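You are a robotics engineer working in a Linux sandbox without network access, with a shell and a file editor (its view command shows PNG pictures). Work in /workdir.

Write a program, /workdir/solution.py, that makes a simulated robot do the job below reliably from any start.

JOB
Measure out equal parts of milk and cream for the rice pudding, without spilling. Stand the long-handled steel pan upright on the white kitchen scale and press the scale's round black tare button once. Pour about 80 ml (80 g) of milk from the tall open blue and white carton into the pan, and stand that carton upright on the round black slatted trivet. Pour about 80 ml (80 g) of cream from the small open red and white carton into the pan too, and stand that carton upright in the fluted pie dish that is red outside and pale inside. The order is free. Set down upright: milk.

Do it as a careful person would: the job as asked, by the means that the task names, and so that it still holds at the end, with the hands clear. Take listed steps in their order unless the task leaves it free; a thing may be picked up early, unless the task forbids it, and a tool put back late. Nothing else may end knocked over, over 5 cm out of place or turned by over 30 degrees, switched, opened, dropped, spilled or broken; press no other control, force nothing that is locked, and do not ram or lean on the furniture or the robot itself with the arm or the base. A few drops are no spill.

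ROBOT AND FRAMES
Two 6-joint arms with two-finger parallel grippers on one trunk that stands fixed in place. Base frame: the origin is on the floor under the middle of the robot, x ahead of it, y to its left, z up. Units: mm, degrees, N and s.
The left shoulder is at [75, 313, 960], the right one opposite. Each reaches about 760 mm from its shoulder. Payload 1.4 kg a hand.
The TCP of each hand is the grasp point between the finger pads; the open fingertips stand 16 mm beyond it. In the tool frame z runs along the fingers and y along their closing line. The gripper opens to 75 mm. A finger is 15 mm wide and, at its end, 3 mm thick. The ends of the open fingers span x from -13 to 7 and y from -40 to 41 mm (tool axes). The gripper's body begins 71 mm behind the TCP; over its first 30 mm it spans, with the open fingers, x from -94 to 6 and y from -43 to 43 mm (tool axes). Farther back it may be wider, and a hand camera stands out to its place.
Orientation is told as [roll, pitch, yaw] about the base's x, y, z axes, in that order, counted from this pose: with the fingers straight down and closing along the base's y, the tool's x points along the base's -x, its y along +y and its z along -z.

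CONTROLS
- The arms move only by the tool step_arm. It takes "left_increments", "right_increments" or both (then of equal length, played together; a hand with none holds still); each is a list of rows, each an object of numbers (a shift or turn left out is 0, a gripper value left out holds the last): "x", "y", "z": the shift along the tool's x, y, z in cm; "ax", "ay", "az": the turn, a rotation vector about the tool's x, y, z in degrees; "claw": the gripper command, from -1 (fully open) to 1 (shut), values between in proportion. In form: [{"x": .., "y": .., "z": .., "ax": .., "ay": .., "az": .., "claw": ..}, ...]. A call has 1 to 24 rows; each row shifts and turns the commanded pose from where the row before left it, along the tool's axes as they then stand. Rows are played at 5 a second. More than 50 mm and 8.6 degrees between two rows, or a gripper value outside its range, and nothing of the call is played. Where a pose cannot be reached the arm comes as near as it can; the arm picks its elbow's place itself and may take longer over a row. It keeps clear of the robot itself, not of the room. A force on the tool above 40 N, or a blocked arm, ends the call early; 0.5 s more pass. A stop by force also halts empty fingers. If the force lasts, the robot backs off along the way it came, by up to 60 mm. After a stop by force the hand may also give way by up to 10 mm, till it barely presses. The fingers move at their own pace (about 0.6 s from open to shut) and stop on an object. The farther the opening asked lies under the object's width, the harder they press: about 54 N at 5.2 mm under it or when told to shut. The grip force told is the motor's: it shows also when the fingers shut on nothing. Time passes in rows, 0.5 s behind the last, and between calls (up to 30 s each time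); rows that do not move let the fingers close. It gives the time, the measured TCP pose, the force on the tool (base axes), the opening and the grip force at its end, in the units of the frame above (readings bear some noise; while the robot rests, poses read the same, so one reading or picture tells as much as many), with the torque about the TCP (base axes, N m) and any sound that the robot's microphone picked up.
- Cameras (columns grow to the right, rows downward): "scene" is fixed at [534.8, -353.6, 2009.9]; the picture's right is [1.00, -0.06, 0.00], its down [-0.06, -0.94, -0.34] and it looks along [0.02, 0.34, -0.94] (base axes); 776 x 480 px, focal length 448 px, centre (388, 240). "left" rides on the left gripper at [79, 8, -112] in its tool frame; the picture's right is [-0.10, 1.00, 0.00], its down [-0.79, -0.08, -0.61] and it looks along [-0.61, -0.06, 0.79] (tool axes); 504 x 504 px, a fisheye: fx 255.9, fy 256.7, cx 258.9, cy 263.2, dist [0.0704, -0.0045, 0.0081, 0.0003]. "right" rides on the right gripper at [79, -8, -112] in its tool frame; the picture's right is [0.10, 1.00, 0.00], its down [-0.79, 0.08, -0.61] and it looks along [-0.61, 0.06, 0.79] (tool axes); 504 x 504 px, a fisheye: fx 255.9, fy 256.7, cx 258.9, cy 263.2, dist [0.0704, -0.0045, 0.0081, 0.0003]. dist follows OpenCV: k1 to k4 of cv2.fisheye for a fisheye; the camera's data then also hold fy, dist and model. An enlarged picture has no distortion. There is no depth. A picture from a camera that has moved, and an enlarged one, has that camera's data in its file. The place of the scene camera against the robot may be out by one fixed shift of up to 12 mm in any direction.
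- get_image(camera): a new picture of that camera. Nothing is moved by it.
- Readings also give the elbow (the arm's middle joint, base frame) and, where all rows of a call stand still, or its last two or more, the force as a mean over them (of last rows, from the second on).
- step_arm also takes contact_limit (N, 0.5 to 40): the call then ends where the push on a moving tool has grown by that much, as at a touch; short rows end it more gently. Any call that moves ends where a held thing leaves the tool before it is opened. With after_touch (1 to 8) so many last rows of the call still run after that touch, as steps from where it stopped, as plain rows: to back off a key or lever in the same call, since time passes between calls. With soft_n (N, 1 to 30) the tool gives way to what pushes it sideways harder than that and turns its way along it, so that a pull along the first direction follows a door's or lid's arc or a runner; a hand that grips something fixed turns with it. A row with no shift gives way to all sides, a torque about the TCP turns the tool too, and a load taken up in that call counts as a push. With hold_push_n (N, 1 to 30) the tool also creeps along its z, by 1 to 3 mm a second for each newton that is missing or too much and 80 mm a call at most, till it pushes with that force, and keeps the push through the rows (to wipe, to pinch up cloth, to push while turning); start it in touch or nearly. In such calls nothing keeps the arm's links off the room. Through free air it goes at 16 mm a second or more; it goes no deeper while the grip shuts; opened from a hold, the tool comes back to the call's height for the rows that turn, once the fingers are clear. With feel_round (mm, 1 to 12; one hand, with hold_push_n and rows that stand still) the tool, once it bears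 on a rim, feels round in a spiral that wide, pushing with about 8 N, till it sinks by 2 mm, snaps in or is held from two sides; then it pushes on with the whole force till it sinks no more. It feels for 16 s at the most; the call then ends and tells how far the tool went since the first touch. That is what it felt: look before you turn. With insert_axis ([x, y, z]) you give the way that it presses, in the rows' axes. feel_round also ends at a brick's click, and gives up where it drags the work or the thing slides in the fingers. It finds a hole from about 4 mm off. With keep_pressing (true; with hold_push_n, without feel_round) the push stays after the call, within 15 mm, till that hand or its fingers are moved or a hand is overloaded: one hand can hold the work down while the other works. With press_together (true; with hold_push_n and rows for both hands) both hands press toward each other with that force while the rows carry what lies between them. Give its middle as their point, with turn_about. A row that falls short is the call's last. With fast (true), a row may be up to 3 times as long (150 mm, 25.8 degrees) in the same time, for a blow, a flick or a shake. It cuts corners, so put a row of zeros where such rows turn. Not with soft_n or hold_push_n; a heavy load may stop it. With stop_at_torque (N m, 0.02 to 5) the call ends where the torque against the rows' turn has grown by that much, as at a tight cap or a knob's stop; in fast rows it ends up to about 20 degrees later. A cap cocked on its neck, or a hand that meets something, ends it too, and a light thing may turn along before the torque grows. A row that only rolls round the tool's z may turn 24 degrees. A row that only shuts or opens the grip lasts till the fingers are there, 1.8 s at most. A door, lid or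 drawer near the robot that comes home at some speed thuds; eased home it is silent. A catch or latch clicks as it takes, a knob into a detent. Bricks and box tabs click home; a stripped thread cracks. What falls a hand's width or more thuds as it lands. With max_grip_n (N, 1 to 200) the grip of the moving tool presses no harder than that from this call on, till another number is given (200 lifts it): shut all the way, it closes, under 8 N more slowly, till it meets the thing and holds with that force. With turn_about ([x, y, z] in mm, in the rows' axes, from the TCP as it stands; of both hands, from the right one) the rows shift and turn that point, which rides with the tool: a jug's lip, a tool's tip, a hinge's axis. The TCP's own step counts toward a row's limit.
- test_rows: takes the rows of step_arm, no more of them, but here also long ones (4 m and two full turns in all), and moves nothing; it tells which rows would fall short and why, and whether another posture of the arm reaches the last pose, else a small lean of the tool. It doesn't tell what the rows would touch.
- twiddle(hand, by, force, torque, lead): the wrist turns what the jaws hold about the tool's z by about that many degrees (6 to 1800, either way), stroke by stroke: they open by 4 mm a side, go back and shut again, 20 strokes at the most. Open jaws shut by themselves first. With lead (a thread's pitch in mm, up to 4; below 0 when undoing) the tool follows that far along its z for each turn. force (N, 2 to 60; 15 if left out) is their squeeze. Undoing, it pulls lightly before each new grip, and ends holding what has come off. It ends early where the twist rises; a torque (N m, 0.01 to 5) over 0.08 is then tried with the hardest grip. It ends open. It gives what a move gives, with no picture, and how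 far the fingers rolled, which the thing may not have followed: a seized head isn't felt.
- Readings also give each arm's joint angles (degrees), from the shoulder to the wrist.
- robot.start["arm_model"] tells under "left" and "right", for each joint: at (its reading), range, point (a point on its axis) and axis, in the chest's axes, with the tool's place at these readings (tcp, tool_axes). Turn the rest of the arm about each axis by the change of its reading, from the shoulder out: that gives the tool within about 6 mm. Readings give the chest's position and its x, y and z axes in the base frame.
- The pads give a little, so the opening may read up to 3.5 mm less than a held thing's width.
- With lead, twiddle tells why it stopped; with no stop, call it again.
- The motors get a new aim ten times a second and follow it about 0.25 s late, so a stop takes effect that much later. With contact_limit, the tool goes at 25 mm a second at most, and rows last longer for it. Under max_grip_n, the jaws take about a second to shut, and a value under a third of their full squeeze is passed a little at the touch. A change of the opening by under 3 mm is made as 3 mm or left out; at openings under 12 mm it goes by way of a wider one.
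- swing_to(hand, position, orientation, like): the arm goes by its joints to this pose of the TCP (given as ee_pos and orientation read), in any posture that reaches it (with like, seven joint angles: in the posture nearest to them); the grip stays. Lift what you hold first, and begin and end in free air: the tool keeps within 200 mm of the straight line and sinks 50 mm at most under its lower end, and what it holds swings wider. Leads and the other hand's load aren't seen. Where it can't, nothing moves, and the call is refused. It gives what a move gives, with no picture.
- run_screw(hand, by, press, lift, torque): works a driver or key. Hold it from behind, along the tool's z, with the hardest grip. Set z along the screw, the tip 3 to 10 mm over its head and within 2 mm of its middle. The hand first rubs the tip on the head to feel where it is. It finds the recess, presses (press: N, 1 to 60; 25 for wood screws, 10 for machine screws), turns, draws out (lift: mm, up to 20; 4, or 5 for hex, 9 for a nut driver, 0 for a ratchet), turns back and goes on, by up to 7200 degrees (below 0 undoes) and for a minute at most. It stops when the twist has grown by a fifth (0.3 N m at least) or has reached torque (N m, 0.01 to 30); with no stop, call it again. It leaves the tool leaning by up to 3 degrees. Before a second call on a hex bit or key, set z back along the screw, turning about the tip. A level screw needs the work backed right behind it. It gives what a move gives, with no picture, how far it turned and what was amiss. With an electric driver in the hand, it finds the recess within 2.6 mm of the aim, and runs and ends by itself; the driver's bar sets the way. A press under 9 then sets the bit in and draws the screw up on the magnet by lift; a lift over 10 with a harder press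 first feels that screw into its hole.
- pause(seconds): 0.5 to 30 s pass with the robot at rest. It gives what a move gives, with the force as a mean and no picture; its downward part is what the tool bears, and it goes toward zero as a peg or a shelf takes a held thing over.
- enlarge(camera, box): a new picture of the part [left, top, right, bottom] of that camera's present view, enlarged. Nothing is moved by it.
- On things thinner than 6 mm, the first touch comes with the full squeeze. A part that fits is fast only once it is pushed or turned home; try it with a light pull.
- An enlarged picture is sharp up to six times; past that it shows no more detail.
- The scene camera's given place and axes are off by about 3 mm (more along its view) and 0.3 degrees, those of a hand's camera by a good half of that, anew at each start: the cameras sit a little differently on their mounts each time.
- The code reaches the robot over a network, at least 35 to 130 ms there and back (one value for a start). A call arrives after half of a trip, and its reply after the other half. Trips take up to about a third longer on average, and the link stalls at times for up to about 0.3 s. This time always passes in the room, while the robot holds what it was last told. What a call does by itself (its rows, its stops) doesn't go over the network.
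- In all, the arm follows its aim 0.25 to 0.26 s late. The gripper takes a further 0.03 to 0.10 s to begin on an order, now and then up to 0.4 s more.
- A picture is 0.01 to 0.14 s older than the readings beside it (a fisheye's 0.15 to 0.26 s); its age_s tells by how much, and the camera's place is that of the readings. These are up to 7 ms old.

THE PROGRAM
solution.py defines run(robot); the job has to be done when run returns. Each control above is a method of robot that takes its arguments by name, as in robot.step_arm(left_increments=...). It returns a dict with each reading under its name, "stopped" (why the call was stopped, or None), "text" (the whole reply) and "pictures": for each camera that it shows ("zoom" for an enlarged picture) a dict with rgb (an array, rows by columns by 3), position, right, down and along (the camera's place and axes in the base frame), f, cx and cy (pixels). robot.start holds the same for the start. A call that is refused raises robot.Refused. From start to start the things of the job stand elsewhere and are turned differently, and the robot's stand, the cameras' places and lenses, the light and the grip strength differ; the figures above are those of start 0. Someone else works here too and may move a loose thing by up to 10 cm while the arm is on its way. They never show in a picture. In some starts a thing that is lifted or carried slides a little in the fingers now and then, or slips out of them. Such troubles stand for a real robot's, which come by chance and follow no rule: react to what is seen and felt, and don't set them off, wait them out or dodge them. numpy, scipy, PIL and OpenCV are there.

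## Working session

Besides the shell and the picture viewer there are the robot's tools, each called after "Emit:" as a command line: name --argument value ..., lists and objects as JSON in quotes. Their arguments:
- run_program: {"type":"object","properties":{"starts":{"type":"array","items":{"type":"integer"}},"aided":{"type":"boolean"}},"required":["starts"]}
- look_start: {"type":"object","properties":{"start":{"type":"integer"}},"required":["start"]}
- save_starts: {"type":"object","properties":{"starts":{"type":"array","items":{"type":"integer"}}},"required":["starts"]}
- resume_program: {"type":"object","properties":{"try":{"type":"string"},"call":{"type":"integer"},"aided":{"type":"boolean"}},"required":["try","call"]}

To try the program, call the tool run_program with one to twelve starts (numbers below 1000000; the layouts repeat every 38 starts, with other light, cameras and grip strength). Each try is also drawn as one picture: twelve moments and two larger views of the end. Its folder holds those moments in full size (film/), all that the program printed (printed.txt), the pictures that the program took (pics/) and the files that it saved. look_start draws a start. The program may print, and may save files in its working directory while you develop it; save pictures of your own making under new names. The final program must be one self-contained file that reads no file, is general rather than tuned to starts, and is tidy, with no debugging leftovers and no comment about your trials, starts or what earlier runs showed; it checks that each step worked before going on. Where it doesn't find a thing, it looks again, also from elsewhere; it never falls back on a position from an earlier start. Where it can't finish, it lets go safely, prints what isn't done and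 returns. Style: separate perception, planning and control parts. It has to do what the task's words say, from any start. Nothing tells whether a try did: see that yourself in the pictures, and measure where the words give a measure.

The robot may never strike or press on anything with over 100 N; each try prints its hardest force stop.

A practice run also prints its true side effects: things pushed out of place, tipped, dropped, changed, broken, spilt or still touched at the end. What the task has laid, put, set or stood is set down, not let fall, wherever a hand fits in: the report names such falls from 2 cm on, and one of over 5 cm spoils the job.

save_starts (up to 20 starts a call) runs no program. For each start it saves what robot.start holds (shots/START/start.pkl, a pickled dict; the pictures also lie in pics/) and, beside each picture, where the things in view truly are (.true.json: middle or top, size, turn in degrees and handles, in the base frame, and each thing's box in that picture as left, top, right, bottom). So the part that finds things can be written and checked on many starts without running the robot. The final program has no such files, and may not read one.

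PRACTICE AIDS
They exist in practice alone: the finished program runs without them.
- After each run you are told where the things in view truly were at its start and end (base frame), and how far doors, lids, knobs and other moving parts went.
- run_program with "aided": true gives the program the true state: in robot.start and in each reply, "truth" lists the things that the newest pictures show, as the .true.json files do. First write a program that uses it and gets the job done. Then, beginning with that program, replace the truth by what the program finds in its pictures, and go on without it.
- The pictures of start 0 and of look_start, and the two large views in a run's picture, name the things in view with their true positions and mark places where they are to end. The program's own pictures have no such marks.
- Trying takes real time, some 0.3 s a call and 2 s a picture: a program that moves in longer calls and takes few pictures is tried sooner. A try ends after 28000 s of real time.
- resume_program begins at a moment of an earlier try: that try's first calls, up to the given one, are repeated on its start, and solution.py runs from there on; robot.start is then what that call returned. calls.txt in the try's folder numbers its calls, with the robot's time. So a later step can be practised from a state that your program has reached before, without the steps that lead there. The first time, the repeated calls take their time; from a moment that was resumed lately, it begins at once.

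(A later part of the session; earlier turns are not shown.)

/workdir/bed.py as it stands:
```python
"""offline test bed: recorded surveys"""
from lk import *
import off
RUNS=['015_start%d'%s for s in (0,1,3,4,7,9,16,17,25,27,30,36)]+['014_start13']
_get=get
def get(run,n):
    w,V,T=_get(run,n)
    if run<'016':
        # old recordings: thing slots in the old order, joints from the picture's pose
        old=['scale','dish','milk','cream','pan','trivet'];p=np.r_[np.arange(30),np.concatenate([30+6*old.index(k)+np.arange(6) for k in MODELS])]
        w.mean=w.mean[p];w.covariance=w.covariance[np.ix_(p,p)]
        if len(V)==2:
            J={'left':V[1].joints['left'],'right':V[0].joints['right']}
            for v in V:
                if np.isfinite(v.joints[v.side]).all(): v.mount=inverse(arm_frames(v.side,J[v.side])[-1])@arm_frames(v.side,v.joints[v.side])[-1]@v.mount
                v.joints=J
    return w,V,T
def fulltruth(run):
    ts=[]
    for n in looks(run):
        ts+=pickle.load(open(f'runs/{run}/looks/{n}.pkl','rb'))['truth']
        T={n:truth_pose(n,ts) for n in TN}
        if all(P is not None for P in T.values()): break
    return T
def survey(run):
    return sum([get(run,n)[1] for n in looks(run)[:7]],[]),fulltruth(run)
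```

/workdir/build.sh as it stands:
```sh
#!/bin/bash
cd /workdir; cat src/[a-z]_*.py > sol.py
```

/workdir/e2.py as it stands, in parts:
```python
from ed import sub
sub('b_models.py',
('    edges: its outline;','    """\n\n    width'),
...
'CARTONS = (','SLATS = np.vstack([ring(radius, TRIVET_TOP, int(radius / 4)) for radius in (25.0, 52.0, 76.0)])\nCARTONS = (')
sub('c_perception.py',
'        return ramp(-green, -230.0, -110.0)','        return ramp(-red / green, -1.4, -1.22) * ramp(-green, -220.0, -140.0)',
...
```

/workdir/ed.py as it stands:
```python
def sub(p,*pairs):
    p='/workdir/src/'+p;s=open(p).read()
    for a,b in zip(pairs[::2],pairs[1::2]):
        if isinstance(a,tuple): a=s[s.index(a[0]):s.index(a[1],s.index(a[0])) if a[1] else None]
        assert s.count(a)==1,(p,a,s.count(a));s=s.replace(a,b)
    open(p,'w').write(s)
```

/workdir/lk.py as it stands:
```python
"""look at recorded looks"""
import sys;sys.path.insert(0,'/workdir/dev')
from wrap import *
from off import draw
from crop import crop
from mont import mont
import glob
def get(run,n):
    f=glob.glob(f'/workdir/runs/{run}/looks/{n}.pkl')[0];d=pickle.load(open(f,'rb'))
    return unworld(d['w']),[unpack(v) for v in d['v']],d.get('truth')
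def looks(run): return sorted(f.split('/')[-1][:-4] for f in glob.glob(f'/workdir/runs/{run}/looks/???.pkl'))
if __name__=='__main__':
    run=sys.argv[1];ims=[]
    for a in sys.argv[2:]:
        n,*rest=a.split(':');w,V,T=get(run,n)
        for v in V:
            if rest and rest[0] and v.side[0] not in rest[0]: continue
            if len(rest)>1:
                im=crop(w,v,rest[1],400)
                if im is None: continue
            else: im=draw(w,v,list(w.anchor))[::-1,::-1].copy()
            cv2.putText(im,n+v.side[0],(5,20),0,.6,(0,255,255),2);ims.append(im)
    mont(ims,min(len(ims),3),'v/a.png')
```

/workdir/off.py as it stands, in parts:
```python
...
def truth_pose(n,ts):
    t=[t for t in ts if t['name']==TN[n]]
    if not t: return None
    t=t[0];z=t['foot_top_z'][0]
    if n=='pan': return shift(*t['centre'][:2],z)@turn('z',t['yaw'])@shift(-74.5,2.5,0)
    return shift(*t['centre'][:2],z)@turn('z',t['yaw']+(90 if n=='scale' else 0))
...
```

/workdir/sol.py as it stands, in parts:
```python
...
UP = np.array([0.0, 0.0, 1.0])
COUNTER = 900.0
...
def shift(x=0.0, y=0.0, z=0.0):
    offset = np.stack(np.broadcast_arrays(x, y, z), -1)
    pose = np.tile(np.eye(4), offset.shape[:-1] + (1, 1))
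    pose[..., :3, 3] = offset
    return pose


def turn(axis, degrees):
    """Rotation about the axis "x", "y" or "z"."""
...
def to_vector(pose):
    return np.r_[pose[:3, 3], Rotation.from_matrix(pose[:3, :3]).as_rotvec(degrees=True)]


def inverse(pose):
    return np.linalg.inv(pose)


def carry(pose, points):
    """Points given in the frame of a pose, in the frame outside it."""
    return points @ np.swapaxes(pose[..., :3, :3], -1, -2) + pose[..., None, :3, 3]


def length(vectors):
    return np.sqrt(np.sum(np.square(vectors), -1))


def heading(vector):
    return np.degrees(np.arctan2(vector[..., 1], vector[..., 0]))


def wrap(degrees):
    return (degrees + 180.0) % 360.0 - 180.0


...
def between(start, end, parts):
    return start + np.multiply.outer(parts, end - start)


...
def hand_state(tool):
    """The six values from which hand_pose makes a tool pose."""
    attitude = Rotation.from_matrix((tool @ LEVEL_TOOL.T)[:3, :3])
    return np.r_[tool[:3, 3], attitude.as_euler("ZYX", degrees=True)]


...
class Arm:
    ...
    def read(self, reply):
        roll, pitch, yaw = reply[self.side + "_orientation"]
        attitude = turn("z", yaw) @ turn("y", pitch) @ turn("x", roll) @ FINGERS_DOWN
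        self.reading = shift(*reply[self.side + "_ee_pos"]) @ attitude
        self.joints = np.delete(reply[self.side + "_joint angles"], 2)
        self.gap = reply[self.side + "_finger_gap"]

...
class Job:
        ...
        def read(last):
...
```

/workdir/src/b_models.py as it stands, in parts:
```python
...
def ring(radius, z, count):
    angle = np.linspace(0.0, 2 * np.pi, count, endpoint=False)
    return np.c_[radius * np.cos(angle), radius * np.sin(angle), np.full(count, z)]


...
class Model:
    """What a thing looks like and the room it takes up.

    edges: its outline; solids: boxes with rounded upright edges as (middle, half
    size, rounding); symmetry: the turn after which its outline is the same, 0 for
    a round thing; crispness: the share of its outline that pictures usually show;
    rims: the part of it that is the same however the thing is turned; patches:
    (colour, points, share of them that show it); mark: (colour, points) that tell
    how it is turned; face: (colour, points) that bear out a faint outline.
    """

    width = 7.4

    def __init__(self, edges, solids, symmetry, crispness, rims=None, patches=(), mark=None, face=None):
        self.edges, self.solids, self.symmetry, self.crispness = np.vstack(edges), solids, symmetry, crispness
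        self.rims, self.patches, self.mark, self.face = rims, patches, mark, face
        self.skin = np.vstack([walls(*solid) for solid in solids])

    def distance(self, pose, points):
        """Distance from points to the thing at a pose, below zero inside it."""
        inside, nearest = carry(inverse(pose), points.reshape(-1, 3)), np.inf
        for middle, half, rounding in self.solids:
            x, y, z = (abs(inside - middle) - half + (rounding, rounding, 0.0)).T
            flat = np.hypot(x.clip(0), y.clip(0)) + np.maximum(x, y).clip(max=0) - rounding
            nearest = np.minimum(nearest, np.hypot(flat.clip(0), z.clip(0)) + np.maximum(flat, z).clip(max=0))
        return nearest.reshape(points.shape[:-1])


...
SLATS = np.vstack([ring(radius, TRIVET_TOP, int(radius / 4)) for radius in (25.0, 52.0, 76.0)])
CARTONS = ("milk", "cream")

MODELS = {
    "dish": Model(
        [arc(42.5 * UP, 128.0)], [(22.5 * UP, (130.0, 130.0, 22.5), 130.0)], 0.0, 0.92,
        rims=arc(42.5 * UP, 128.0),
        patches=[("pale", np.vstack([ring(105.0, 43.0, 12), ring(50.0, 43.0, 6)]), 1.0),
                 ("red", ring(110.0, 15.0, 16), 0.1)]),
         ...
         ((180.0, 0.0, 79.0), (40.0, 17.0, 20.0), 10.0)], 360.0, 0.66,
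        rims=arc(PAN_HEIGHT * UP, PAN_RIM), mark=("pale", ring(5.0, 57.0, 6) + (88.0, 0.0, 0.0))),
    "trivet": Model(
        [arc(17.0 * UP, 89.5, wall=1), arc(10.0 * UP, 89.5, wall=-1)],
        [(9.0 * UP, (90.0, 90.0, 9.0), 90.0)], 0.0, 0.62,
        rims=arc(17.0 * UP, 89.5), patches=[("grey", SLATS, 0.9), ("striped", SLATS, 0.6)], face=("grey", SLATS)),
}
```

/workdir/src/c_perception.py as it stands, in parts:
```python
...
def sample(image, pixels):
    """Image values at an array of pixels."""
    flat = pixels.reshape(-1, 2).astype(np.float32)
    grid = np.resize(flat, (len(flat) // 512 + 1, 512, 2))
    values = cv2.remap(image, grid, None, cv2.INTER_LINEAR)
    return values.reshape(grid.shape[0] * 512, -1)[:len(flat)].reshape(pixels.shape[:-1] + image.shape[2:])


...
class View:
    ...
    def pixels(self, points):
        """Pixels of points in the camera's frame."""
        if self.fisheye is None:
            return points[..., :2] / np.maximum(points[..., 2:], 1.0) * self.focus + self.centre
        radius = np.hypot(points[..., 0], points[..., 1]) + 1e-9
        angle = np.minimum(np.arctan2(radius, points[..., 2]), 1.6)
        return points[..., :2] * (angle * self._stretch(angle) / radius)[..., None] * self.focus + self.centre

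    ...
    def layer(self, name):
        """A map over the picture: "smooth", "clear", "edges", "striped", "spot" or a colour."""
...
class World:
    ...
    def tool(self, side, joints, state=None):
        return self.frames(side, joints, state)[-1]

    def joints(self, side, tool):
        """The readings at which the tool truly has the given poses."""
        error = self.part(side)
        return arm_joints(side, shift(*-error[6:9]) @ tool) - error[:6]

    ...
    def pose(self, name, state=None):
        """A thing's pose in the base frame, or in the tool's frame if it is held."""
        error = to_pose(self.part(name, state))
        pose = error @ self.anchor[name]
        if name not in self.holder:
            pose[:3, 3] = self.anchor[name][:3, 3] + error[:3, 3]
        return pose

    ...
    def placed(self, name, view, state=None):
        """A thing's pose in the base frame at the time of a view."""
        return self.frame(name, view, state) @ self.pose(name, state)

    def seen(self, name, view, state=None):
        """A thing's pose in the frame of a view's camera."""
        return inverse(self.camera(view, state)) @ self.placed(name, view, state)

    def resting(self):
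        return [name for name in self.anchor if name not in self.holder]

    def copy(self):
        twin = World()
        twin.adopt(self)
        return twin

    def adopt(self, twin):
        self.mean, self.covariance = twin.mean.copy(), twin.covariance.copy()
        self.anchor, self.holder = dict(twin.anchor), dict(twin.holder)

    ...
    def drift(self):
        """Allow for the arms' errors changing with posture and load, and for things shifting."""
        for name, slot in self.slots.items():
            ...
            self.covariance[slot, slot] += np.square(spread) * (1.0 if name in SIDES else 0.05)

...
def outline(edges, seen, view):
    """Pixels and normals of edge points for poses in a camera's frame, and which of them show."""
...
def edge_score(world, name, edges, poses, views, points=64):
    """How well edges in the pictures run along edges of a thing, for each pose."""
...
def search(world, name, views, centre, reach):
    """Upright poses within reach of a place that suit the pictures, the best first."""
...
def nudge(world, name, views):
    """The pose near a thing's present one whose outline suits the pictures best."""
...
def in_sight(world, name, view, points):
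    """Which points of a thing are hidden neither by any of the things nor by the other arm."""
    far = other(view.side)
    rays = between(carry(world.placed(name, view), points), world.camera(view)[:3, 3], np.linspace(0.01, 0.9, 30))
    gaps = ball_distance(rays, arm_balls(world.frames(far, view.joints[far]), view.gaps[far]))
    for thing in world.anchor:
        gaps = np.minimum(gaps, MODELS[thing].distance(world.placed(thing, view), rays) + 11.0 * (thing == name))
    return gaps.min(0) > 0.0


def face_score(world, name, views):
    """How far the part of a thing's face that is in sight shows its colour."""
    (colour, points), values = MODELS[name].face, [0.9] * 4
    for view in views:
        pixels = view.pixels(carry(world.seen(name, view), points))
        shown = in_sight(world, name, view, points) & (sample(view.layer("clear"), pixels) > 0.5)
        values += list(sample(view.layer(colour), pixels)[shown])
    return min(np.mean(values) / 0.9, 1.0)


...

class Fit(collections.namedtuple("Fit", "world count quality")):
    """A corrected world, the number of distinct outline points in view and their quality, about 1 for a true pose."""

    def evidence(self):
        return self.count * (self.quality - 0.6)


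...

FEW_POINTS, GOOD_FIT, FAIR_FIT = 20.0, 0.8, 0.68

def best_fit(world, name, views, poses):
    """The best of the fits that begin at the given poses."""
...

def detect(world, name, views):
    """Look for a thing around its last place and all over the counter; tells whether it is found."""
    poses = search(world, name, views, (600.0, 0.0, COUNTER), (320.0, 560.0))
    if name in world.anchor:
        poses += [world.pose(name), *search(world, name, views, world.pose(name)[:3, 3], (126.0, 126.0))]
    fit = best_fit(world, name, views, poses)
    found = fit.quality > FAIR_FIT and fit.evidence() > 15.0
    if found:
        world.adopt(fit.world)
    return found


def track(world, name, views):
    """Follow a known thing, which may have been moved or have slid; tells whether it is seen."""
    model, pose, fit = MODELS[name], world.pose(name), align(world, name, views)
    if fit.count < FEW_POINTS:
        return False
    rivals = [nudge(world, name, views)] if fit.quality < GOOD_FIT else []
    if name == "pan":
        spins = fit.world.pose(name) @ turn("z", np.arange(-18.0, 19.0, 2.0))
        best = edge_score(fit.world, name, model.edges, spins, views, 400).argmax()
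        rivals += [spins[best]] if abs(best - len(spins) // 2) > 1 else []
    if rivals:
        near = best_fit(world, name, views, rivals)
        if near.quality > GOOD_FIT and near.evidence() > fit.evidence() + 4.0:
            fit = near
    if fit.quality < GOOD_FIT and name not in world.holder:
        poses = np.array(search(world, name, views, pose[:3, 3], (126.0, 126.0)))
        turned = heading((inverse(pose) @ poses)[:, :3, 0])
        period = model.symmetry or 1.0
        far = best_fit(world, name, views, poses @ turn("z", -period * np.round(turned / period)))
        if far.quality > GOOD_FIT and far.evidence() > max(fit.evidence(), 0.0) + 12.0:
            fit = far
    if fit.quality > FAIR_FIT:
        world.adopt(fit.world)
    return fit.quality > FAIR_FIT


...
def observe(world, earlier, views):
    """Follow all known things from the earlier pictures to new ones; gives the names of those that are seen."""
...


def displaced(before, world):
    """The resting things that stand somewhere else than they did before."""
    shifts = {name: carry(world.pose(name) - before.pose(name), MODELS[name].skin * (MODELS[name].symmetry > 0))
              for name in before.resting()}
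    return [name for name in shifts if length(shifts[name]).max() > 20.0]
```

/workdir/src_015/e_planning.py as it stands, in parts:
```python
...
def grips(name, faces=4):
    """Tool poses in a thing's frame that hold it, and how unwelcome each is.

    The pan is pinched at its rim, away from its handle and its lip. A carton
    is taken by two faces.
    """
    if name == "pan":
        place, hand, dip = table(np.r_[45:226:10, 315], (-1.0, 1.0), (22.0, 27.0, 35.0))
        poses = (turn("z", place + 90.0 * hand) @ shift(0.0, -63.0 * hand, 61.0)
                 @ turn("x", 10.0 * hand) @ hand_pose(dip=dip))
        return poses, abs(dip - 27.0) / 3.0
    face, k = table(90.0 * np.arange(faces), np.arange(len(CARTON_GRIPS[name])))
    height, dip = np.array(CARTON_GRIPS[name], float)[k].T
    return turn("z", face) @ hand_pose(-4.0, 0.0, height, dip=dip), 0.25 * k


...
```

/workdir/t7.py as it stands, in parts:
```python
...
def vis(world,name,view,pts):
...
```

```bash
cd /workdir && cat > e3.py <<'EOF'
from ed import sub
sub('b_models.py','0.0, 0.62,','0.0, 0.7,','0.0, 0.92,','0.0, 0.88,')
sub('c_perception.py','FEW_POINTS, GOOD_FIT, FAIR_FIT = 20.0, 0.8, 0.68','FEW_POINTS, GOOD_FIT, FAIR_FIT, POOR_FIT = 20.0, 0.8, 0.66, 0.5',
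('def detect(','def track('),
'''def detect(world, name, views, enough=FAIR_FIT):
    """Look for a thing around its last place and all over the counter; tells whether it is found."""
    poses = search(world, name, views, (600.0, 0.0, COUNTER), (320.0, 560.0))
    if name in world.anchor:
        poses += [world.pose(name), *search(world, name, views, world.pose(name)[:3, 3], (126.0, 126.0))]
    fit = best_fit(world, name, views, poses)
    found = fit.quality > enough and fit.count > 3.0 * FEW_POINTS
    if found:
        world.adopt(fit.world)
    return found


''','(self.quality - 0.6)','(self.quality - POOR_FIT)',
'''\n\nFEW_POINTS, GOOD_FIT, FAIR_FIT, POOR_FIT = 20.0, 0.8, 0.66, 0.5\n''','','class Fit(','FEW_POINTS, GOOD_FIT, FAIR_FIT, POOR_FIT = 20.0, 0.8, 0.66, 0.5\n\n\nclass Fit(',
('    rivals = [nudge(','    if fit.quality > FAIR_FIT:'),
'''    doubtful, bar = fit.quality < GOOD_FIT, fit.evidence()
    rivals = [nudge(world, name, views)] if doubtful else []
    if name == "pan":
        spins = fit.world.pose(name) @ turn("z", np.arange(-18.0, 19.0, 2.0))
        best = edge_score(fit.world, name, model.edges, spins, views, 400).argmax()
        rivals += [spins[best]] if abs(best - len(spins) // 2) > 1 else []
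    near = best_fit(world, name, views, rivals) if rivals else fit
    if near.quality > GOOD_FIT and near.evidence() > max(bar, 8.0) + 4.0:
        fit, bar = near, near.evidence()
    if doubtful and name not in world.holder:
        poses, period = np.array(search(world, name, views, pose[:3, 3], (126.0, 126.0))), model.symmetry or 1.0
        twists = period * np.round(heading((inverse(pose) @ poses)[:, :3, 0]) / period)
        far = best_fit(world, name, views, poses @ turn("z", -twists))
        if far.quality > GOOD_FIT and far.evidence() > max(bar, 8.0) + 10.0:
            fit = far
''')
EOF
python e3.py && ./build.sh && cat > t10.py <<'EOF'
from bed import *
cv2.setNumThreads(1)
F=[];al=sol.align
def al2(w,n,v): r=al(w,n,v);F.append((n,r));return r
sol.align=al2
def fs(n): return '/'.join('%d:%.0f'%(f.count,100*f.quality) for k,f in F if k==n)
def dist(n,A,B):
    sy=MODELS[n].symmetry;dy=(heading(A[:3,0])-heading(B[:3,0])+sy/2)%sy-sy/2 if sy else 0
    return length(A[:2,3]-B[:2,3]),abs(dy)
rng=np.random.default_rng(0);C=collections.Counter();mode=sys.argv[2]
for run in RUNS[int(sys.argv[1])::2]:
    L=looks(run)[7:];ev=None
    for i,k in enumerate(L):
        w,V,T=get(run,k);e=ev;ev=V
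        if mode=='a':
            if i%2: continue
            b=w.copy();F.clear();seen=observe(w,e or [],V);d=displaced(b,w)
            for n in w.anchor:
                f0=[f for kk,f in F if kk==n]
                if f0 and f0[0].count>=20: C[n,n in seen]+=1
                if f0 and f0[0].count>=70 and n not in seen: print(' unseen',run,k,n,'*'*(n in w.holder),fs(n))
            for n in d:
                P=truth_pose(n,T);print('MOVED',run,k,n,fs(n),ps(b.pose(n)),ps(w.pose(n)),P is not None and ps(P),flush=True)
        else:
            if i%5: continue
            w.drift()
            for n in w.resting():
                P=truth_pose(n,T);Q=w.pose(n)
                if P is None or dist(n,P,Q)[0]>25 or dist(n,P,Q)[1]>8 or al(w,n,V).count<40 or rng.random()<.4: continue
                a=rng.uniform(0,6.3);d=rng.uniform(30,100);u=w.copy();u.anchor[n]=shift(d*np.cos(a),d*np.sin(a))@u.anchor[n]@turn('z',rng.uniform(-25,25));F.clear()
                ok=track(u,n,V);dd,dy=dist(n,u.pose(n),Q);r='unseen' if not ok else 'found' if dd<10 and dy<8 else 'wrong'
                C[n,r]+=1
                if r=='wrong' or (r=='unseen' and al(w,n,V).count>90): print(r,run,k,n,'d%.0f err %.0f %.0f'%(d,dd,dy),fs(n),'true %d:%.2f'%al(w,n,V)[1:],flush=True)
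print(sorted(C.items()))
EOF
(python t10.py 0 a > o0.txt 2>&1 &) ; time python t10.py 1 a > o1.txt 2>&1; sleep 30; cat o0.txt o1.txt
```

```text
MOVED 015_start0 046 pan 123:54/125:85/131:67/98:93 [475 257 900|97 l0.0] [469 249 900|85 l0.0] [486 252 900|90 l0.0]
 unseen 015_start0 080 dish  119:55/119:55/119:56
 unseen 015_start0 122 milk  96:22/97:35/68:59/67:47
 unseen 015_start0 132 milk  97:20/96:32/62:44
 unseen 015_start0 132 pan  130:65/132:64/132:68/165:78/175:41
 unseen 015_start0 145 milk  87:19/85:42/61:40/61:41
 unseen 015_start0 158 milk  97:19/95:38/61:43/96:38
 unseen 015_start0 168 milk  148:13/140:13/110:30
 unseen 015_start0 178 milk  128:34/145:38/109:46/122:43
 unseen 015_start0 186 milk  129:20/129:18/122:36/114:38
 unseen 015_start0 194 milk  131:16/123:17/127:32
 unseen 015_start0 202 milk  148:17/156:28/123:41
 unseen 015_start0 210 milk  144:12/147:16/127:37/124:22
 unseen 015_start0 218 milk  95:14/82:12/119:24
 unseen 015_start0 226 milk  142:18/128:16/134:31/122:39/130:28
 unseen 015_start0 234 milk  129:21/101:38/103:43/91:35
 unseen 015_start0 242 milk  116:23/115:29/112:27/114:29/95:24
 unseen 015_start0 250 milk  115:20/118:32/92:48/91:49/115:33
MOVED 015_start3 048 pan 133:89/127:99 [423 195 899|88 l0.1] [423 195 899|97 l0.1] [430 200 900|90 l0.0]
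MOVED 015_start3 351 pan 109:103/111:111 [528 -76 917|2 l0.1] [529 -77 916|13 l0.1] [538 -72 918|1 l0.0]
MOVED 015_start16 119 pan 103:111/107:113 [408 275 899|116 l0.1] [408 273 899|101 l0.1] [411 266 900|118 l0.0]
MOVED 015_start25 102 pan 147:95/144:100 [654 -2 918|-3 l0.0] [654 -4 918|10 l0.0] [665 -7 918|10 l0.0]
MOVED 015_start25 112 pan 144:104/146:107 [654 -4 918|-3 l0.0] [654 -4 918|7 l0.0] [665 -7 918|10 l0.0]
MOVED 015_start25 147 pan 123:86/124:95 [652 -6 917|-4 l0.0] [653 -6 917|7 l0.0] [665 -7 918|10 l0.0]
MOVED 015_start25 156 pan 117:73/124:87/124:87/121:83 [653 -6 917|-3 l0.0] [654 -8 917|5 l0.0] [665 -7 918|10 l0.0]
MOVED 015_start25 167 pan 115:86/117:98 [653 -8 917|-2 l0.1] [653 -8 917|5 l0.1] [665 -7 918|10 l0.0]
MOVED 015_start25 181 pan 110:81/108:88 [654 -8 917|-2 l0.1] [653 -7 917|4 l0.1] [665 -7 918|10 l0.0]
MOVED 015_start25 190 pan 148:93/143:115 [654 -9 917|-2 l0.1] [655 -7 917|11 l0.1] [665 -7 918|10 l0.0]
MOVED 015_start25 299 pan 148:97/146:113 [654 -6 917|-3 l0.1] [654 -4 917|11 l0.1] [665 -7 918|10 l0.0]
MOVED 015_start25 309 pan 88:93/85:120 [654 -5 917|-3 l0.1] [654 -6 917|11 l0.1] [665 -7 918|10 l0.0]
MOVED 015_start25 322 pan 171:100/171:113 [654 -6 917|-3 l0.1] [655 -6 917|11 l0.1] [665 -7 918|10 l0.0]
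MOVED 015_start25 365 pan 147:102/153:114 [654 -6 917|-4 l0.1] [655 -5 917|8 l0.2] [665 -7 918|10 l0.0]
MOVED 015_start25 442 pan 168:102/173:105 [654 -5 917|-5 l0.2] [654 -6 917|8 l0.2] [665 -7 918|10 l0.0]
MOVED 015_start25 485 pan 98:81/93:95 [651 -5 917|-5 l0.1] [653 -7 917|4 l0.1] [665 -7 918|10 l0.0]
MOVED 015_start25 530 pan 52:85/55:104 [655 -7 917|-6 l0.1] [652 -9 917|8 l0.2] [665 -7 918|10 l0.0]
MOVED 015_start25 538 pan 52:94/56:108 [654 -8 917|-5 l0.2] [652 -8 917|8 l0.2] [665 -7 918|10 l0.0]
MOVED 015_start25 555 pan 117:93/119:96 [657 -9 917|-6 l0.1] [656 -7 917|5 l0.1] [665 -7 918|10 l0.0]
MOVED 015_start30 046 milk 91:76/89:83/103:67/101:69/99:53 [727 181 900|-4 l0.0] [742 192 900|6 l0.0] [706 186 900|86 l0.0]
MOVED 015_start30 101 pan 151:91/152:103 [688 -15 918|-8 l0.0] [690 -14 917|5 l0.0] [676 -13 918|6 l0.0]
MOVED 015_start30 111 pan 132:110/132:115 [690 -15 917|-8 l0.0] [690 -16 917|4 l0.0] [676 -13 918|6 l0.0]
MOVED 015_start30 124 pan 120:91/112:113 [691 -14 917|-8 l0.0] [693 -17 917|5 l0.0] [676 -13 918|6 l0.0]
 unseen 015_start30 139 scale  166:46/154:73/187:27/143:25/89:54/57:40
MOVED 015_start30 139 pan 135:62/126:80/126:83/136:68/161:25 [692 -17 917|-8 l0.0] [690 -15 917|5 l0.0] [676 -13 918|6 l0.0]
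MOVED 015_start30 148 pan 120:73/123:94/122:97/124:86/156:45 [697 -15 917|-8 l0.0] [690 -16 917|4 l0.0] [676 -13 918|6 l0.0]
MOVED 014_start13 045 pan 141:91/132:101 [476 259 900|88 l0.1] [475 258 900|97 l0.1] [480 250 900|90 l0.0]
[(('cream', False), 2), (('cream', True), 116), (('dish', False), 4), (('dish', True), 134), (('milk', False), 18), (('milk', True), 93), (('pan', False), 1), (('pan', True), 139), (('scale', False), 1), (('scale', True), 138), (('trivet', False), 2), (('trivet', True), 91)]
 unseen 015_start1 124 trivet  84:57/84:55/84:54
MOVED 015_start4 101 pan 131:49/126:68/130:68/116:84/165:37/151:37 [581 -219 918|-0 l0.0] [578 -211 918|128 l0.0] [589 -218 918|13 l0.0]
MOVED 015_start4 110 pan 121:100/126:103 [579 -218 918|-0 l0.0] [579 -219 917|-11 l0.0] [589 -218 918|13 l0.0]
MOVED 015_start4 146 pan 118:102/126:105 [580 -219 917|0 l0.0] [579 -219 917|13 l0.0] [589 -218 918|13 l0.0]
 unseen 015_start4 321 trivet  94:54/94:75/101:35/80:32/82:35/73:23/66:40
MOVED 015_start4 321 pan 199:104/200:106 [581 -218 917|0 l0.1] [581 -217 917|6 l0.2] [589 -218 918|13 l0.0]
MOVED 015_start4 329 pan 127:87/130:100 [581 -218 917|-0 l0.2] [580 -216 917|13 l0.2] [589 -218 918|13 l0.0]
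MOVED 015_start4 341 pan 130:96/130:101 [581 -216 917|0 l0.2] [580 -216 917|6 l0.1] [589 -218 918|13 l0.0]
MOVED 015_start4 362 pan 138:96/139:102 [581 -216 917|2 l0.1] [581 -216 917|8 l0.1] [589 -218 918|13 l0.0]
MOVED 015_start4 446 pan 194:110/198:115 [581 -218 916|3 l0.1] [580 -217 916|8 l0.2] [589 -218 918|13 l0.0]
MOVED 015_start9 110 pan 145:82/144:88 [588 -21 918|-0 l0.0] [589 -21 918|6 l0.0] [589 -20 918|6 l0.0]
MOVED 015_start17 102 pan 166:87/159:95 [573 -11 918|-0 l0.0] [575 -11 918|8 l0.0] [586 -20 918|9 l0.0]
MOVED 015_start17 124 pan 108:91/107:96 [576 -12 918|-0 l0.0] [575 -12 917|10 l0.0] [586 -20 918|9 l0.0]
MOVED 015_start17 157 pan 125:91/131:93 [576 -13 917|1 l0.1] [576 -14 917|9 l0.1] [586 -20 918|9 l0.0]
MOVED 015_start17 192 pan 163:101/158:112 [578 -14 917|2 l0.1] [579 -15 917|11 l0.1] [586 -20 918|9 l0.0]
MOVED 015_start17 305 pan 160:98/154:115 [577 -13 917|3 l0.1] [577 -13 917|11 l0.2] [586 -20 918|9 l0.0]
MOVED 015_start17 315 pan 167:94/162:105 [576 -13 917|2 l0.2] [576 -13 917|11 l0.2] [586 -20 918|9 l0.0]
MOVED 015_start17 328 pan 192:102/191:114 [576 -12 917|2 l0.2] [576 -13 917|11 l0.2] [586 -20 918|9 l0.0]
 unseen 015_start27 036 trivet  72:52/77:76/77:76
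 unseen 015_start27 088 scale  83:52/83:51/93:38/102:11/31:10
MOVED 015_start36 103 pan 150:79/145:84/142:82/137:97 [532 -16 918|42 l0.0] [530 -16 917|7 l0.0] [533 -22 918|8 l0.0]
MOVED 015_start36 116 pan 109:78/109:84/107:83/98:94 [530 -16 917|42 l0.0] [531 -16 917|57 l0.0] [533 -22 918|8 l0.0]
MOVED 015_start36 130 pan 150:87/152:90 [530 -16 917|41 l0.0] [532 -17 917|31 l0.0] [533 -22 918|8 l0.0]
MOVED 015_start36 139 pan 138:78/138:80/135:88/140:87 [531 -17 917|41 l0.1] [532 -18 917|31 l0.1] [533 -22 918|8 l0.0]
MOVED 015_start36 150 pan 144:72/142:76/143:83/115:100 [532 -17 917|40 l0.1] [532 -18 917|-99 l0.0] [533 -22 918|8 l0.0]
MOVED 015_start36 164 pan 101:81/104:94 [533 -18 917|40 l0.1] [532 -18 917|31 l0.1] [533 -22 918|8 l0.0]
MOVED 015_start36 173 pan 155:107/158:113 [533 -17 917|40 l0.1] [532 -18 917|23 l0.2] [533 -22 918|8 l0.0]
MOVED 015_start36 286 pan 157:103/159:112 [532 -17 917|40 l0.1] [533 -16 917|23 l0.1] [533 -22 918|8 l0.0]
MOVED 015_start36 296 pan 141:96/137:104 [533 -17 917|40 l0.2] [533 -17 917|23 l0.2] [533 -22 918|8 l0.0]
MOVED 015_start36 329 pan 55:83/56:89 [532 -16 917|40 l0.1] [531 -16 917|31 l0.1] [533 -22 918|8 l0.0]
MOVED 015_start36 352 pan 109:107/111:120 [531 -16 917|40 l0.1] [533 -18 917|22 l0.1] [533 -22 918|8 l0.0]
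MOVED 015_start36 361 pan 179:93/177:99 [532 -19 917|39 l0.1] [532 -18 917|24 l0.1] [533 -22 918|8 l0.0]
MOVED 015_start36 369 pan 207:101/204:105 [532 -18 917|39 l0.1] [531 -18 917|54 l0.2] [533 -22 918|8 l0.0]
MOVED 015_start36 446 pan 205:98/203:105 [531 -18 917|39 l0.1] [531 -18 917|55 l0.2] [533 -22 918|8 l0.0]
MOVED 015_start36 454 pan 124:83/121:91 [531 -17 917|39 l0.2] [530 -18 917|32 l0.2] [533 -22 918|8 l0.0]
MOVED 015_start36 468 pan 125:76/120:84/120:81/116:107/124:45 [531 -18 917|40 l0.2] [531 -19 917|10 l0.0] [533 -22 918|8 l0.0]
MOVED 015_start36 476 pan 157:91/156:103 [532 -18 917|40 l0.2] [533 -18 916|32 l0.1] [533 -22 918|8 l0.0]
MOVED 015_start36 495 pan 137:73/142:72/119:88/113:87 [532 -18 916|41 l0.2] [531 -19 916|21 l0.2] [533 -22 918|8 l0.0]
 unseen 015_start36 509 pan  85:59/98:61/92:64/53:43/116:39/52:49/55:40/15:50
MOVED 015_start36 540 pan 125:97/121:103 [532 -18 916|40 l0.2] [532 -17 916|57 l0.2] [533 -22 918|8 l0.0]
[(('cream', False), 2), (('cream', True), 98), (('dish', False), 6), (('dish', True), 139), (('milk', False), 2), (('milk', True), 119), (('pan', False), 2), (('pan', True), 146), (('scale', False), 1), (('scale', True), 145), (('trivet', False), 9), (('trivet', True), 101)]
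real	1m49.250s
user	1m47.007s
sys	0m1.901s
```

```bash
cd /workdir && cat > t11.py <<'EOF'
from bed import *
exec(open('t7.py').read().split('ims=[]')[0])
H=between(np.array([112.,0,61]),np.array([195.,0,80]),np.linspace(0,1,8))
for run in RUNS:
    L=looks(run)[7:];prev=None;st=0;o=run[4:];A=[];B=[]
    for k in L:
        w,V,T=get(run,k);P=truth_pose('pan',T)
        if P is None or 'pan' not in w.anchor: continue
        if st==0 and 'pan' in w.holder:
            h=w.holder['pan'];tool=w.tool(h,V[0].joints[h]);hd=hand_state(tool)[3];R=turn('z',-hd)[:3,:3]
            o+=' %s tool in pan %s close: move %s dyaw %.1f'%(h,R@(tool[:3,3]-w.placed('pan',V[0])[:3,3]),R@(P[:3,3]-prev[:3,3]),wrap(heading(P[:3,0])-heading(prev[:3,0])));st=1
        elif st==1: o+=' lift: %s %.1f'%(R@(P[:3,3]-prev[:3,3]),wrap(heading(P[:3,0])-heading(prev[:3,0])));st=2
        if st==0: prev=P
        if 'pan' not in w.holder and len(A)<400:
            w.put('pan',shift(*w.pose('pan')[:3,3])@turn('z',heading(P[:3,0])-2.5))
            for v in V:
                im=cv2.GaussianBlur(np.float32(v.rgb),(0,0),1.)+8
                for X,Q in((A,H),(B,carry(turn('z',12),H)),(B,carry(turn('z',-12),H))):
                    p=v.pixels(carry(w.seen('pan',v),Q));ok=vis(w,'pan',v,Q+[0,0,12])&(sample(v.layer('clear'),p)>.5);X+=list(np.c_[sample(im,p),sample(v.layer('grey'),p)][ok])
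    A=np.array(A);B=np.array(B)
    print(o,'\n      r/g',np.percentile(100*A[:,0]/A[:,1],[10,50,90]),'g',np.percentile(A[:,1],[10,50,90]),'grey %.2f off %.2f'%(A[:,3].mean(),B[:,3].mean()))
EOF
sed -i 's/^from bed import \*$/from bed import *\nwrap=sol.wrap/' t11.py; python t11.py
```

```text
start0 left tool in pan [ -5.4 -63.6  55.7] close: move [-7.1  5.6  0. ] dyaw 5.0 lift: [-8.  -0.2 35. ] 6.0 
      r/g [117.1 122.4 126.4] g [42.7 55.1 81.6] grey 0.91 off 0.46
start1 left tool in pan [-5.  62.9 58.8] close: move [-5.4 -1.8  0. ] dyaw -5.0 lift: [-7.3  3.3 37. ] -6.0 
      r/g [100.7 112.2 115.7] g [40.7 53.3 84. ] grey 0.99 off 0.57
start3 left tool in pan [ -5.9 -63.1  61.1] close: move [-2.1 -0.   0. ] dyaw 4.0 lift: [-1.8 -2.5 35. ] 2.0 
      r/g [104.2 111.1 115.8] g [40.6 47.1 79.2] grey 0.97 off 0.57
start4 right tool in pan [ -5.8 -63.8  62.8] close: move [-3.8  1.1  0. ] dyaw 5.0 lift: [-5.3  1.1 33. ] 5.0 
      r/g [100.6 112.2 121. ] g [ 40.8  60.3 101.8] grey 0.99 off 0.65
start7 left tool in pan [ -4.2 -63.2  60.2] close: move [-4.  0. -3.] dyaw 3.0 lift: [-5.1 -3.8 43. ] 3.0 
      r/g [105.7 114.9 125.3] g [ 36.6  56.5 104.8] grey 0.92 off 0.58
start9 left tool in pan [ -5.7 -62.5  59. ] close: move [-5.5 -1.1 -1. ] dyaw 5.0 lift: [-6.4 -2.1 46. ] 5.0 
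      r/g [ 96.6 106.8 112.3] g [29.4 56.  92. ] grey 0.99 off 0.69
start16 left tool in pan [ -6.7 -62.4  56. ] close: move [-3.1  2.6 -1. ] dyaw 5.0 lift: [-3.1 -1.5 43. ] 4.0 
      r/g [ 96.4 107.4 122.9] g [33.3 47.8 64.2] grey 0.98 off 0.59
start17 left tool in pan [ -4.8 -63.2  61.1] close: move [-2.  -2.6  0. ] dyaw 3.0 lift: [-4.5 -2.8 42. ] 2.0 
      r/g [101.2 111.7 121.5] g [ 28.3  58.9 116.7] grey 0.96 off 0.66
start25 left tool in pan [ -5.  -62.8  60.4] close: move [-5.   1.6 -1. ] dyaw 6.0 lift: [-5.8  0.8 45. ] 5.0 
      r/g [100.1 106.6 113.4] g [35.2 61.5 90.1] grey 0.98 off 0.71
start27 left tool in pan [ -4.7 -63.4  60.2] close: move [-3.5 -2.6  0. ] dyaw 4.0 lift: [-5.1 -2.9 36. ] 3.0 
      r/g [ 98.3 105.8 115.8] g [ 49.8 122.3 255.4] grey 0.76 off 0.83
start30 left tool in pan [ -8.3 -64.5  61.2] close: move [-4.   0.5 -2. ] dyaw 5.0 lift: [-8.2 -1.4 24. ] 4.0 
      r/g [103.6 108.8 117.7] g [53.1 63.4 92.6] grey 0.97 off 0.44
start36 left tool in pan [ -5.  -62.5  59.1] close: move [-6.6  0.3 -1. ] dyaw 8.0 lift: [-7.9 -0.8 45. ] 7.0 
      r/g [ 97.2 106.1 116.3] g [28.8 52.7 81. ] grey 0.99 off 0.88
start13 left tool in pan [ -5.8 -62.1  61.7] close: move [-2.8 -4.  27. ] dyaw -2.0 lift: [-107.3 -109.5   37. ] -22.0 
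      r/g [101.7 110.1 115.9] g [28.9 50.1 92.6] grey 0.96 off 0.64
```

```bash
cd /workdir && cat > e4.py <<'EOF'
from ed import sub
sub('b_models.py','face: (colour, points) that bear out a faint outline.','face: a patch on its surface that bears out a faint outline.',
'face=("grey", SLATS))','face=("grey", SLATS, 0.9))',
'mark=("pale", ring(5.0, 57.0, 6) + (88.0, 0.0, 0.0))),','mark=("pale", ring(5.0, 57.0, 6) + (88.0, 0.0, 0.0)),\n        face=("grey", HANDLE, 0.8)),',
'CARTONS = (','HANDLE = between(np.array([125.0, 0.0, 66.0]), np.array([200.0, 0.0, 84.0]), np.linspace(0.0, 1.0, 10))\nCARTONS = (')
sub('c_perception.py',
'(colour, points), values = MODELS[name].face, [0.9] * 4','colour, points, share = MODELS[name].face\n    values = [share] * 4',
'np.mean(values) / 0.9, 1.0)','np.mean(values) / share, 1.0)',
'''    for thing in world.anchor:
        gaps = np.minimum(gaps, MODELS[thing].distance(world.placed(thing, view), rays) + 11.0 * (thing == name))
''','''    for thing in set(world.anchor) - (set() if own else {name}):
        gaps = np.minimum(gaps, MODELS[thing].distance(world.placed(thing, view), rays) + 11.0 * (thing == name))
''' if 0 else '''    for thing in world.anchor:
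        gaps = np.minimum(gaps, MODELS[thing].distance(world.placed(thing, view), rays) + 11.0 * (thing == name))
''',
'in_sight(world, name, view, points) & (sample','in_sight(world, name, view, points + 8.0 * UP) & (sample',
('def displaced(',''),
'''def displaced(before, world):
    """The resting things that stand otherwise than they did before."""
    changes = {name: to_vector(inverse(before.pose(name)) @ world.pose(name)) for name in before.resting()}
    return [name for name, change in changes.items() if length(change[:3]) > 20.0 or abs(change[5]) > 20.0]
''')
sub('e_planning.py','shift(0.0, -63.0 * hand, 61.0)','shift(5.5, -62.8 * hand, 61.0)')
EOF
python e4.py && ./build.sh && cat > t12.py <<'EOF'
from bed import *
wrap=sol.wrap
cv2.setNumThreads(1)
F=[];al=sol.align
def al2(w,n,v): r=al(w,n,v);F.append((n,r));return r
sol.align=al2
def fs(n): return '/'.join('%d:%.0f'%(f.count,100*f.quality) for k,f in F if k==n)
rng=np.random.default_rng(0);C=collections.Counter();Q=[]
for run in RUNS[int(sys.argv[1])::2]:
    for k in looks(run)[7::2]:
        w,V,T=get(run,k);P=truth_pose('pan',T);w.drift()
        if P is None or 'pan' not in w.resting(): continue
        y=heading(P[:3,0])-2.5
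        for n in MODELS:
            if n=='pan': break
            if n in w.anchor: track(w,n,V)
        for d in (0,rng.choice([-10,10])):
            u=w.copy();u.anchor['pan']=u.anchor['pan']@turn('z',wrap(y+d-heading(u.pose('pan')[:3,0])));F.clear()
            ok=track(u,'pan',V);e=abs(wrap(heading(u.pose('pan')[:3,0])-y))
            if F[0][1].count<20: continue
            C[abs(d),'unseen' if not ok else 'good' if e<5 else 'same' if e<13 else 'bad']+=1
            if d==0: Q.append(F[0][1].quality)
            if (d==0 and (e>5 or not ok)) or e>13: print(run,k,d,'e%.0f'%e,fs('pan'),flush=True)
print(sorted(C.items()),np.percentile(Q,[2,5,15,50])*100)
EOF
(python t12.py 0 > o0.txt 2>&1 &) ; python t12.py 1 > o1.txt 2>&1; sleep 30; cat o0.txt o1.txt
```

```text
015_start3 036 10 e28 125:74/115:73/105:113/121:78
015_start3 048 0 e9 133:87/127:100
015_start16 109 10 e28 67:91/69:100
015_start16 174 0 e5 163:79/166:86/166:85/163:87
015_start25 342 -10 e29 95:83/94:88
015_start25 465 -10 e30 90:82/86:93
014_start13 045 0 e10 140:94/132:102
[((0, 'good'), 107), ((0, 'same'), 3), ((np.int64(10), 'bad'), 4), ((np.int64(10), 'good'), 83), ((np.int64(10), 'same'), 16), ((np.int64(10), 'unseen'), 7)] [70.2 72.2 83.6 98.6]
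015_start1 093 0 e0 184:56/184:68/184:66/184:69/163:41
015_start4 101 -10 e118 132:37/127:63/129:70/116:84/165:37/151:26
015_start4 298 0 e7 175:93/177:112
015_start4 308 0 e6 153:102/152:115
015_start9 036 10 e13 111:103/110:107
015_start17 112 0 e5 133:98/132:102
015_start36 048 0 e16 119:75/102:81/106:89/106:84
015_start36 048 10 e26 119:75/102:96/107:84/106:84
015_start36 343 0 e0 38:46/31:46/34:49/11:32/24:51/11:40
[((0, 'bad'), 1), ((0, 'good'), 122), ((0, 'same'), 3), ((0, 'unseen'), 2), ((np.int64(10), 'bad'), 3), ((np.int64(10), 'good'), 95), ((np.int64(10), 'same'), 25), ((np.int64(10), 'unseen'), 5)] [62.1 72.4 87.  99.8]
```

```bash
cd /workdir && cat > e5.py <<'EOF'
from ed import sub
sub('c_perception.py',
'near.evidence() > max(bar, 8.0) + 4.0:','near.evidence() > max(bar, 8.0) + 3.0 + 0.05 * near.count:',
'''        if far.quality > GOOD_FIT and far.evidence() > max(bar, 8.0) + 10.0:
''','''        twist = abs(heading((inverse(pose) @ far.world.pose(name))[:3, 0]))
        if far.quality > GOOD_FIT and far.evidence() > max(bar, 8.0) + 8.0 + twist / 8.0:
''')
EOF
python e5.py && ./build.sh && (python t10.py 0 b > o0.txt 2>&1 &) ; python t10.py 1 b > o1.txt 2>&1; sleep 30; cat o0.txt o1.txt
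```

```text
unseen 015_start0 118 scale d70 err 70 9 178:11/181:13/178:55/160:47/170:49 true 164:1.01
unseen 015_start0 145 scale d88 err 88 14 51:8/53:17/172:39 true 173:0.95
unseen 015_start0 172 scale d54 err 54 17 104:7/108:49/151:60/144:51 true 136:1.02
unseen 015_start0 234 scale d40 err 40 24 169:7/163:51/110:61/151:38 true 189:1.08
wrong 015_start0 234 pan d33 err 2 10 206:16/213:49/212:35/220:93/179:38 true 219:1.04
wrong 015_start3 036 pan d39 err 1 89 121:10/122:32/124:36/102:117 true 136:1.09
unseen 015_start3 093 scale d89 err 89 18 139:7/144:11/140:46 true 135:0.96
unseen 015_start3 119 scale d79 err 79 22 152:21/150:39/188:55 true 164:0.93
wrong 015_start3 119 milk d57 err 3 9 77:29/82:27/76:112/76:113 true 77:1.13
unseen 015_start3 148 scale d43 err 43 19 83:20/81:32/102:52 true 97:1.09
unseen 015_start3 148 pan d70 err 70 15 119:23/115:28/116:20/118:66/131:32 true 118:1.09
unseen 015_start3 177 scale d84 err 84 24 43:13/47:51/26:19/64:37/39:64/44:11/37:17 true 97:1.09
unseen 015_start3 304 scale d97 err 97 21 43:5/29:14/43:81/40:81 true 97:1.06
unseen 015_start3 331 scale d58 err 58 19 86:19/83:12/165:59 true 147:1.01
unseen 015_start3 360 scale d80 err 80 2 157:16/159:14/140:59/141:47/141:47 true 154:1.01
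unseen 015_start3 451 dish d64 err 64 0 101:36/100:33/99:61 true 94:0.90
unseen 015_start3 478 scale d53 err 53 25 155:29/150:33/162:61 true 149:1.03
unseen 015_start25 116 scale d44 err 44 24 137:11/152:37/161:45/49:36 true 160:0.91
unseen 015_start25 326 scale d57 err 57 3 110:22/114:23/116:36/77:21/58:31 true 128:1.05
wrong 015_start25 356 dish d43 err 10 0 61:61/59:97/51:111 true 54:1.09
unseen 015_start25 473 cream d44 err 44 14 88:11/102:32/90:75 true 90:0.78
wrong 015_start25 530 milk d90 err 34 8 75:53/76:59/86:77/91:92/89:88 true 94:0.66
wrong 015_start30 066 milk d71 err 25 11 115:22/114:47/90:50/80:90/84:69 true 84:0.71
unseen 014_start13 179 pan d70 err 70 15 97:21/97:30/89:26/99:71 true 96:0.90
unseen 014_start13 334 scale d92 err 92 1 72:12/80:28/99:52/119:58/16:44/16:36 true 103:1.00
unseen 014_start13 365 scale d95 err 95 15 81:13/73:26/136:25 true 132:1.05
unseen 014_start13 460 scale d86 err 86 19 65:18/74:43/15:36/23:19/38:50 true 93:1.03
unseen 014_start13 488 scale d39 err 39 1 142:17/130:57/101:60/101:58 true 122:0.95
[(('cream', 'found'), 25), (('cream', 'unseen'), 6), (('dish', 'found'), 34), (('dish', 'unseen'), 3), (('dish', 'wrong'), 1), (('milk', 'found'), 19), (('milk', 'unseen'), 1), (('milk', 'wrong'), 3), (('pan', 'found'), 10), (('pan', 'unseen'), 2), (('pan', 'wrong'), 2), (('scale', 'found'), 17), (('scale', 'unseen'), 26), (('trivet', 'found'), 11), (('trivet', 'unseen'), 6)]
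wrong 015_start1 066 milk d73 err 18 25 38:46/56:73/36:105/57:108/59:103 true 58:1.11
unseen 015_start1 093 scale d64 err 64 19 86:21/99:24/99:67/96:25 true 101:1.02
unseen 015_start1 093 pan d88 err 88 14 165:14/171:30/173:21/182:76 true 183:0.73
unseen 015_start1 177 scale d31 err 31 18 69:15/84:55/78:57 true 90:0.97
unseen 015_start1 303 scale d33 err 33 12 88:9/95:52/46:68/61:26 true 96:1.08
unseen 015_start1 330 scale d54 err 54 3 108:12/104:40/127:56/32:45 true 145:1.05
wrong 015_start1 360 milk d33 err 16 19 134:37/122:66/95:63/105:99 true 109:0.91
unseen 015_start1 450 scale d79 err 79 22 91:7/87:15/55:56/77:20 true 97:1.07
wrong 015_start1 450 milk d57 err 43 9 48:67/47:80/36:88 true 47:0.97
unseen 015_start4 117 scale d99 err 99 16 146:15/156:39/173:68 true 154:0.91
wrong 015_start4 146 trivet d60 err 61 0 37:81 true 50:0.98
unseen 015_start4 176 scale d58 err 58 25 100:10/83:10/49:85 true 102:0.99
unseen 015_start4 298 scale d89 err 89 4 95:41/89:51/78:18/109:28/89:23 true 96:0.97
unseen 015_start4 325 scale d37 err 37 5 102:25/114:69/96:64 true 131:1.00
unseen 015_start4 354 scale d88 err 88 20 117:13/120:19/86:62 true 103:0.99
wrong 015_start4 469 cream d71 err 9 11 72:26/53:42/57:75/54:91/73:31/50:47 true 53:0.77
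wrong 015_start9 036 pan d69 err 1 10 182:21/172:18/179:17/109:103 true 114:1.10
unseen 015_start9 092 scale d40 err 40 9 140:20/133:47/146:40/85:46/102:53 true 134:0.95
wrong 015_start9 092 dish d54 err 11 0 58:25/56:107/56:111 true 56:1.11
unseen 015_start9 117 pan d36 err 36 7 127:22/127:34/129:21/119:64 true 120:0.93
unseen 015_start9 146 scale d90 err 90 16 96:19/112:15/114:66 true 136:1.06
unseen 015_start9 176 pan d80 err 80 24 110:23/115:33/115:38/86:33 true 109:0.88
wrong 015_start9 302 pan d55 err 1 78 162:27/174:45/168:34/168:109 true 165:1.03
wrong 015_start9 359 milk d89 err 60 11 72:45/65:91/58:109/59:103/81:43/88:30/74:79 true 58:1.10
unseen 015_start9 359 pan d41 err 41 11 93:22/98:46/99:23/91:48 true 97:1.01
unseen 015_start9 447 scale d57 err 57 17 119:17/105:32/74:59 true 126:1.06
unseen 015_start9 474 pan d55 err 55 7 115:41/119:26/105:34 true 114:0.96
wrong 015_start17 036 pan d98 err 1 89 107:18/125:31/118:30/106:101 true 130:1.10
unseen 015_start17 148 scale d50 err 50 12 91:10/98:25/145:54 true 128:1.04
unseen 015_start17 305 pan d87 err 87 24 122:33/124:32/157:35 true 160:1.00
wrong 015_start17 332 pan d36 err 2 8 179:28/171:66/175:37/169:120 true 169:1.11
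unseen 015_start17 452 scale d78 err 78 4 107:8/107:13/110:54/50:51/67:30 true 126:1.07
unseen 015_start17 479 pan d60 err 60 18 102:18/91:26/98:21/76:58 true 90:0.98
unseen 015_start36 093 scale d70 err 70 15 145:9/158:28/179:50 true 168:1.02
unseen 015_start36 125 scale d92 err 92 1 120:11/114:19/47:20/202:42/48:24/189:39/22:17 true 183:0.97
unseen 015_start36 150 scale d99 err 99 4 102:9/90:17/87:59 true 93:1.06
unseen 015_start36 179 scale d86 err 86 19 92:17/81:33/56:16/72:70/69:29/75:8/54:10 true 138:1.08
unseen 015_start36 361 scale d70 err 70 7 121:29/147:38/75:35/75:39/177:47 true 162:0.97
[(('cream', 'found'), 19), (('cream', 'unseen'), 3), (('cream', 'wrong'), 1), (('dish', 'found'), 38), (('dish', 'unseen'), 1), (('dish', 'wrong'), 1), (('milk', 'found'), 26), (('milk', 'unseen'), 4), (('milk', 'wrong'), 4), (('pan', 'found'), 11), (('pan', 'unseen'), 8), (('pan', 'wrong'), 4), (('scale', 'found'), 7), (('scale', 'unseen'), 25), (('trivet', 'found'), 8), (('trivet', 'unseen'), 14), (('trivet', 'wrong'), 1)]
```

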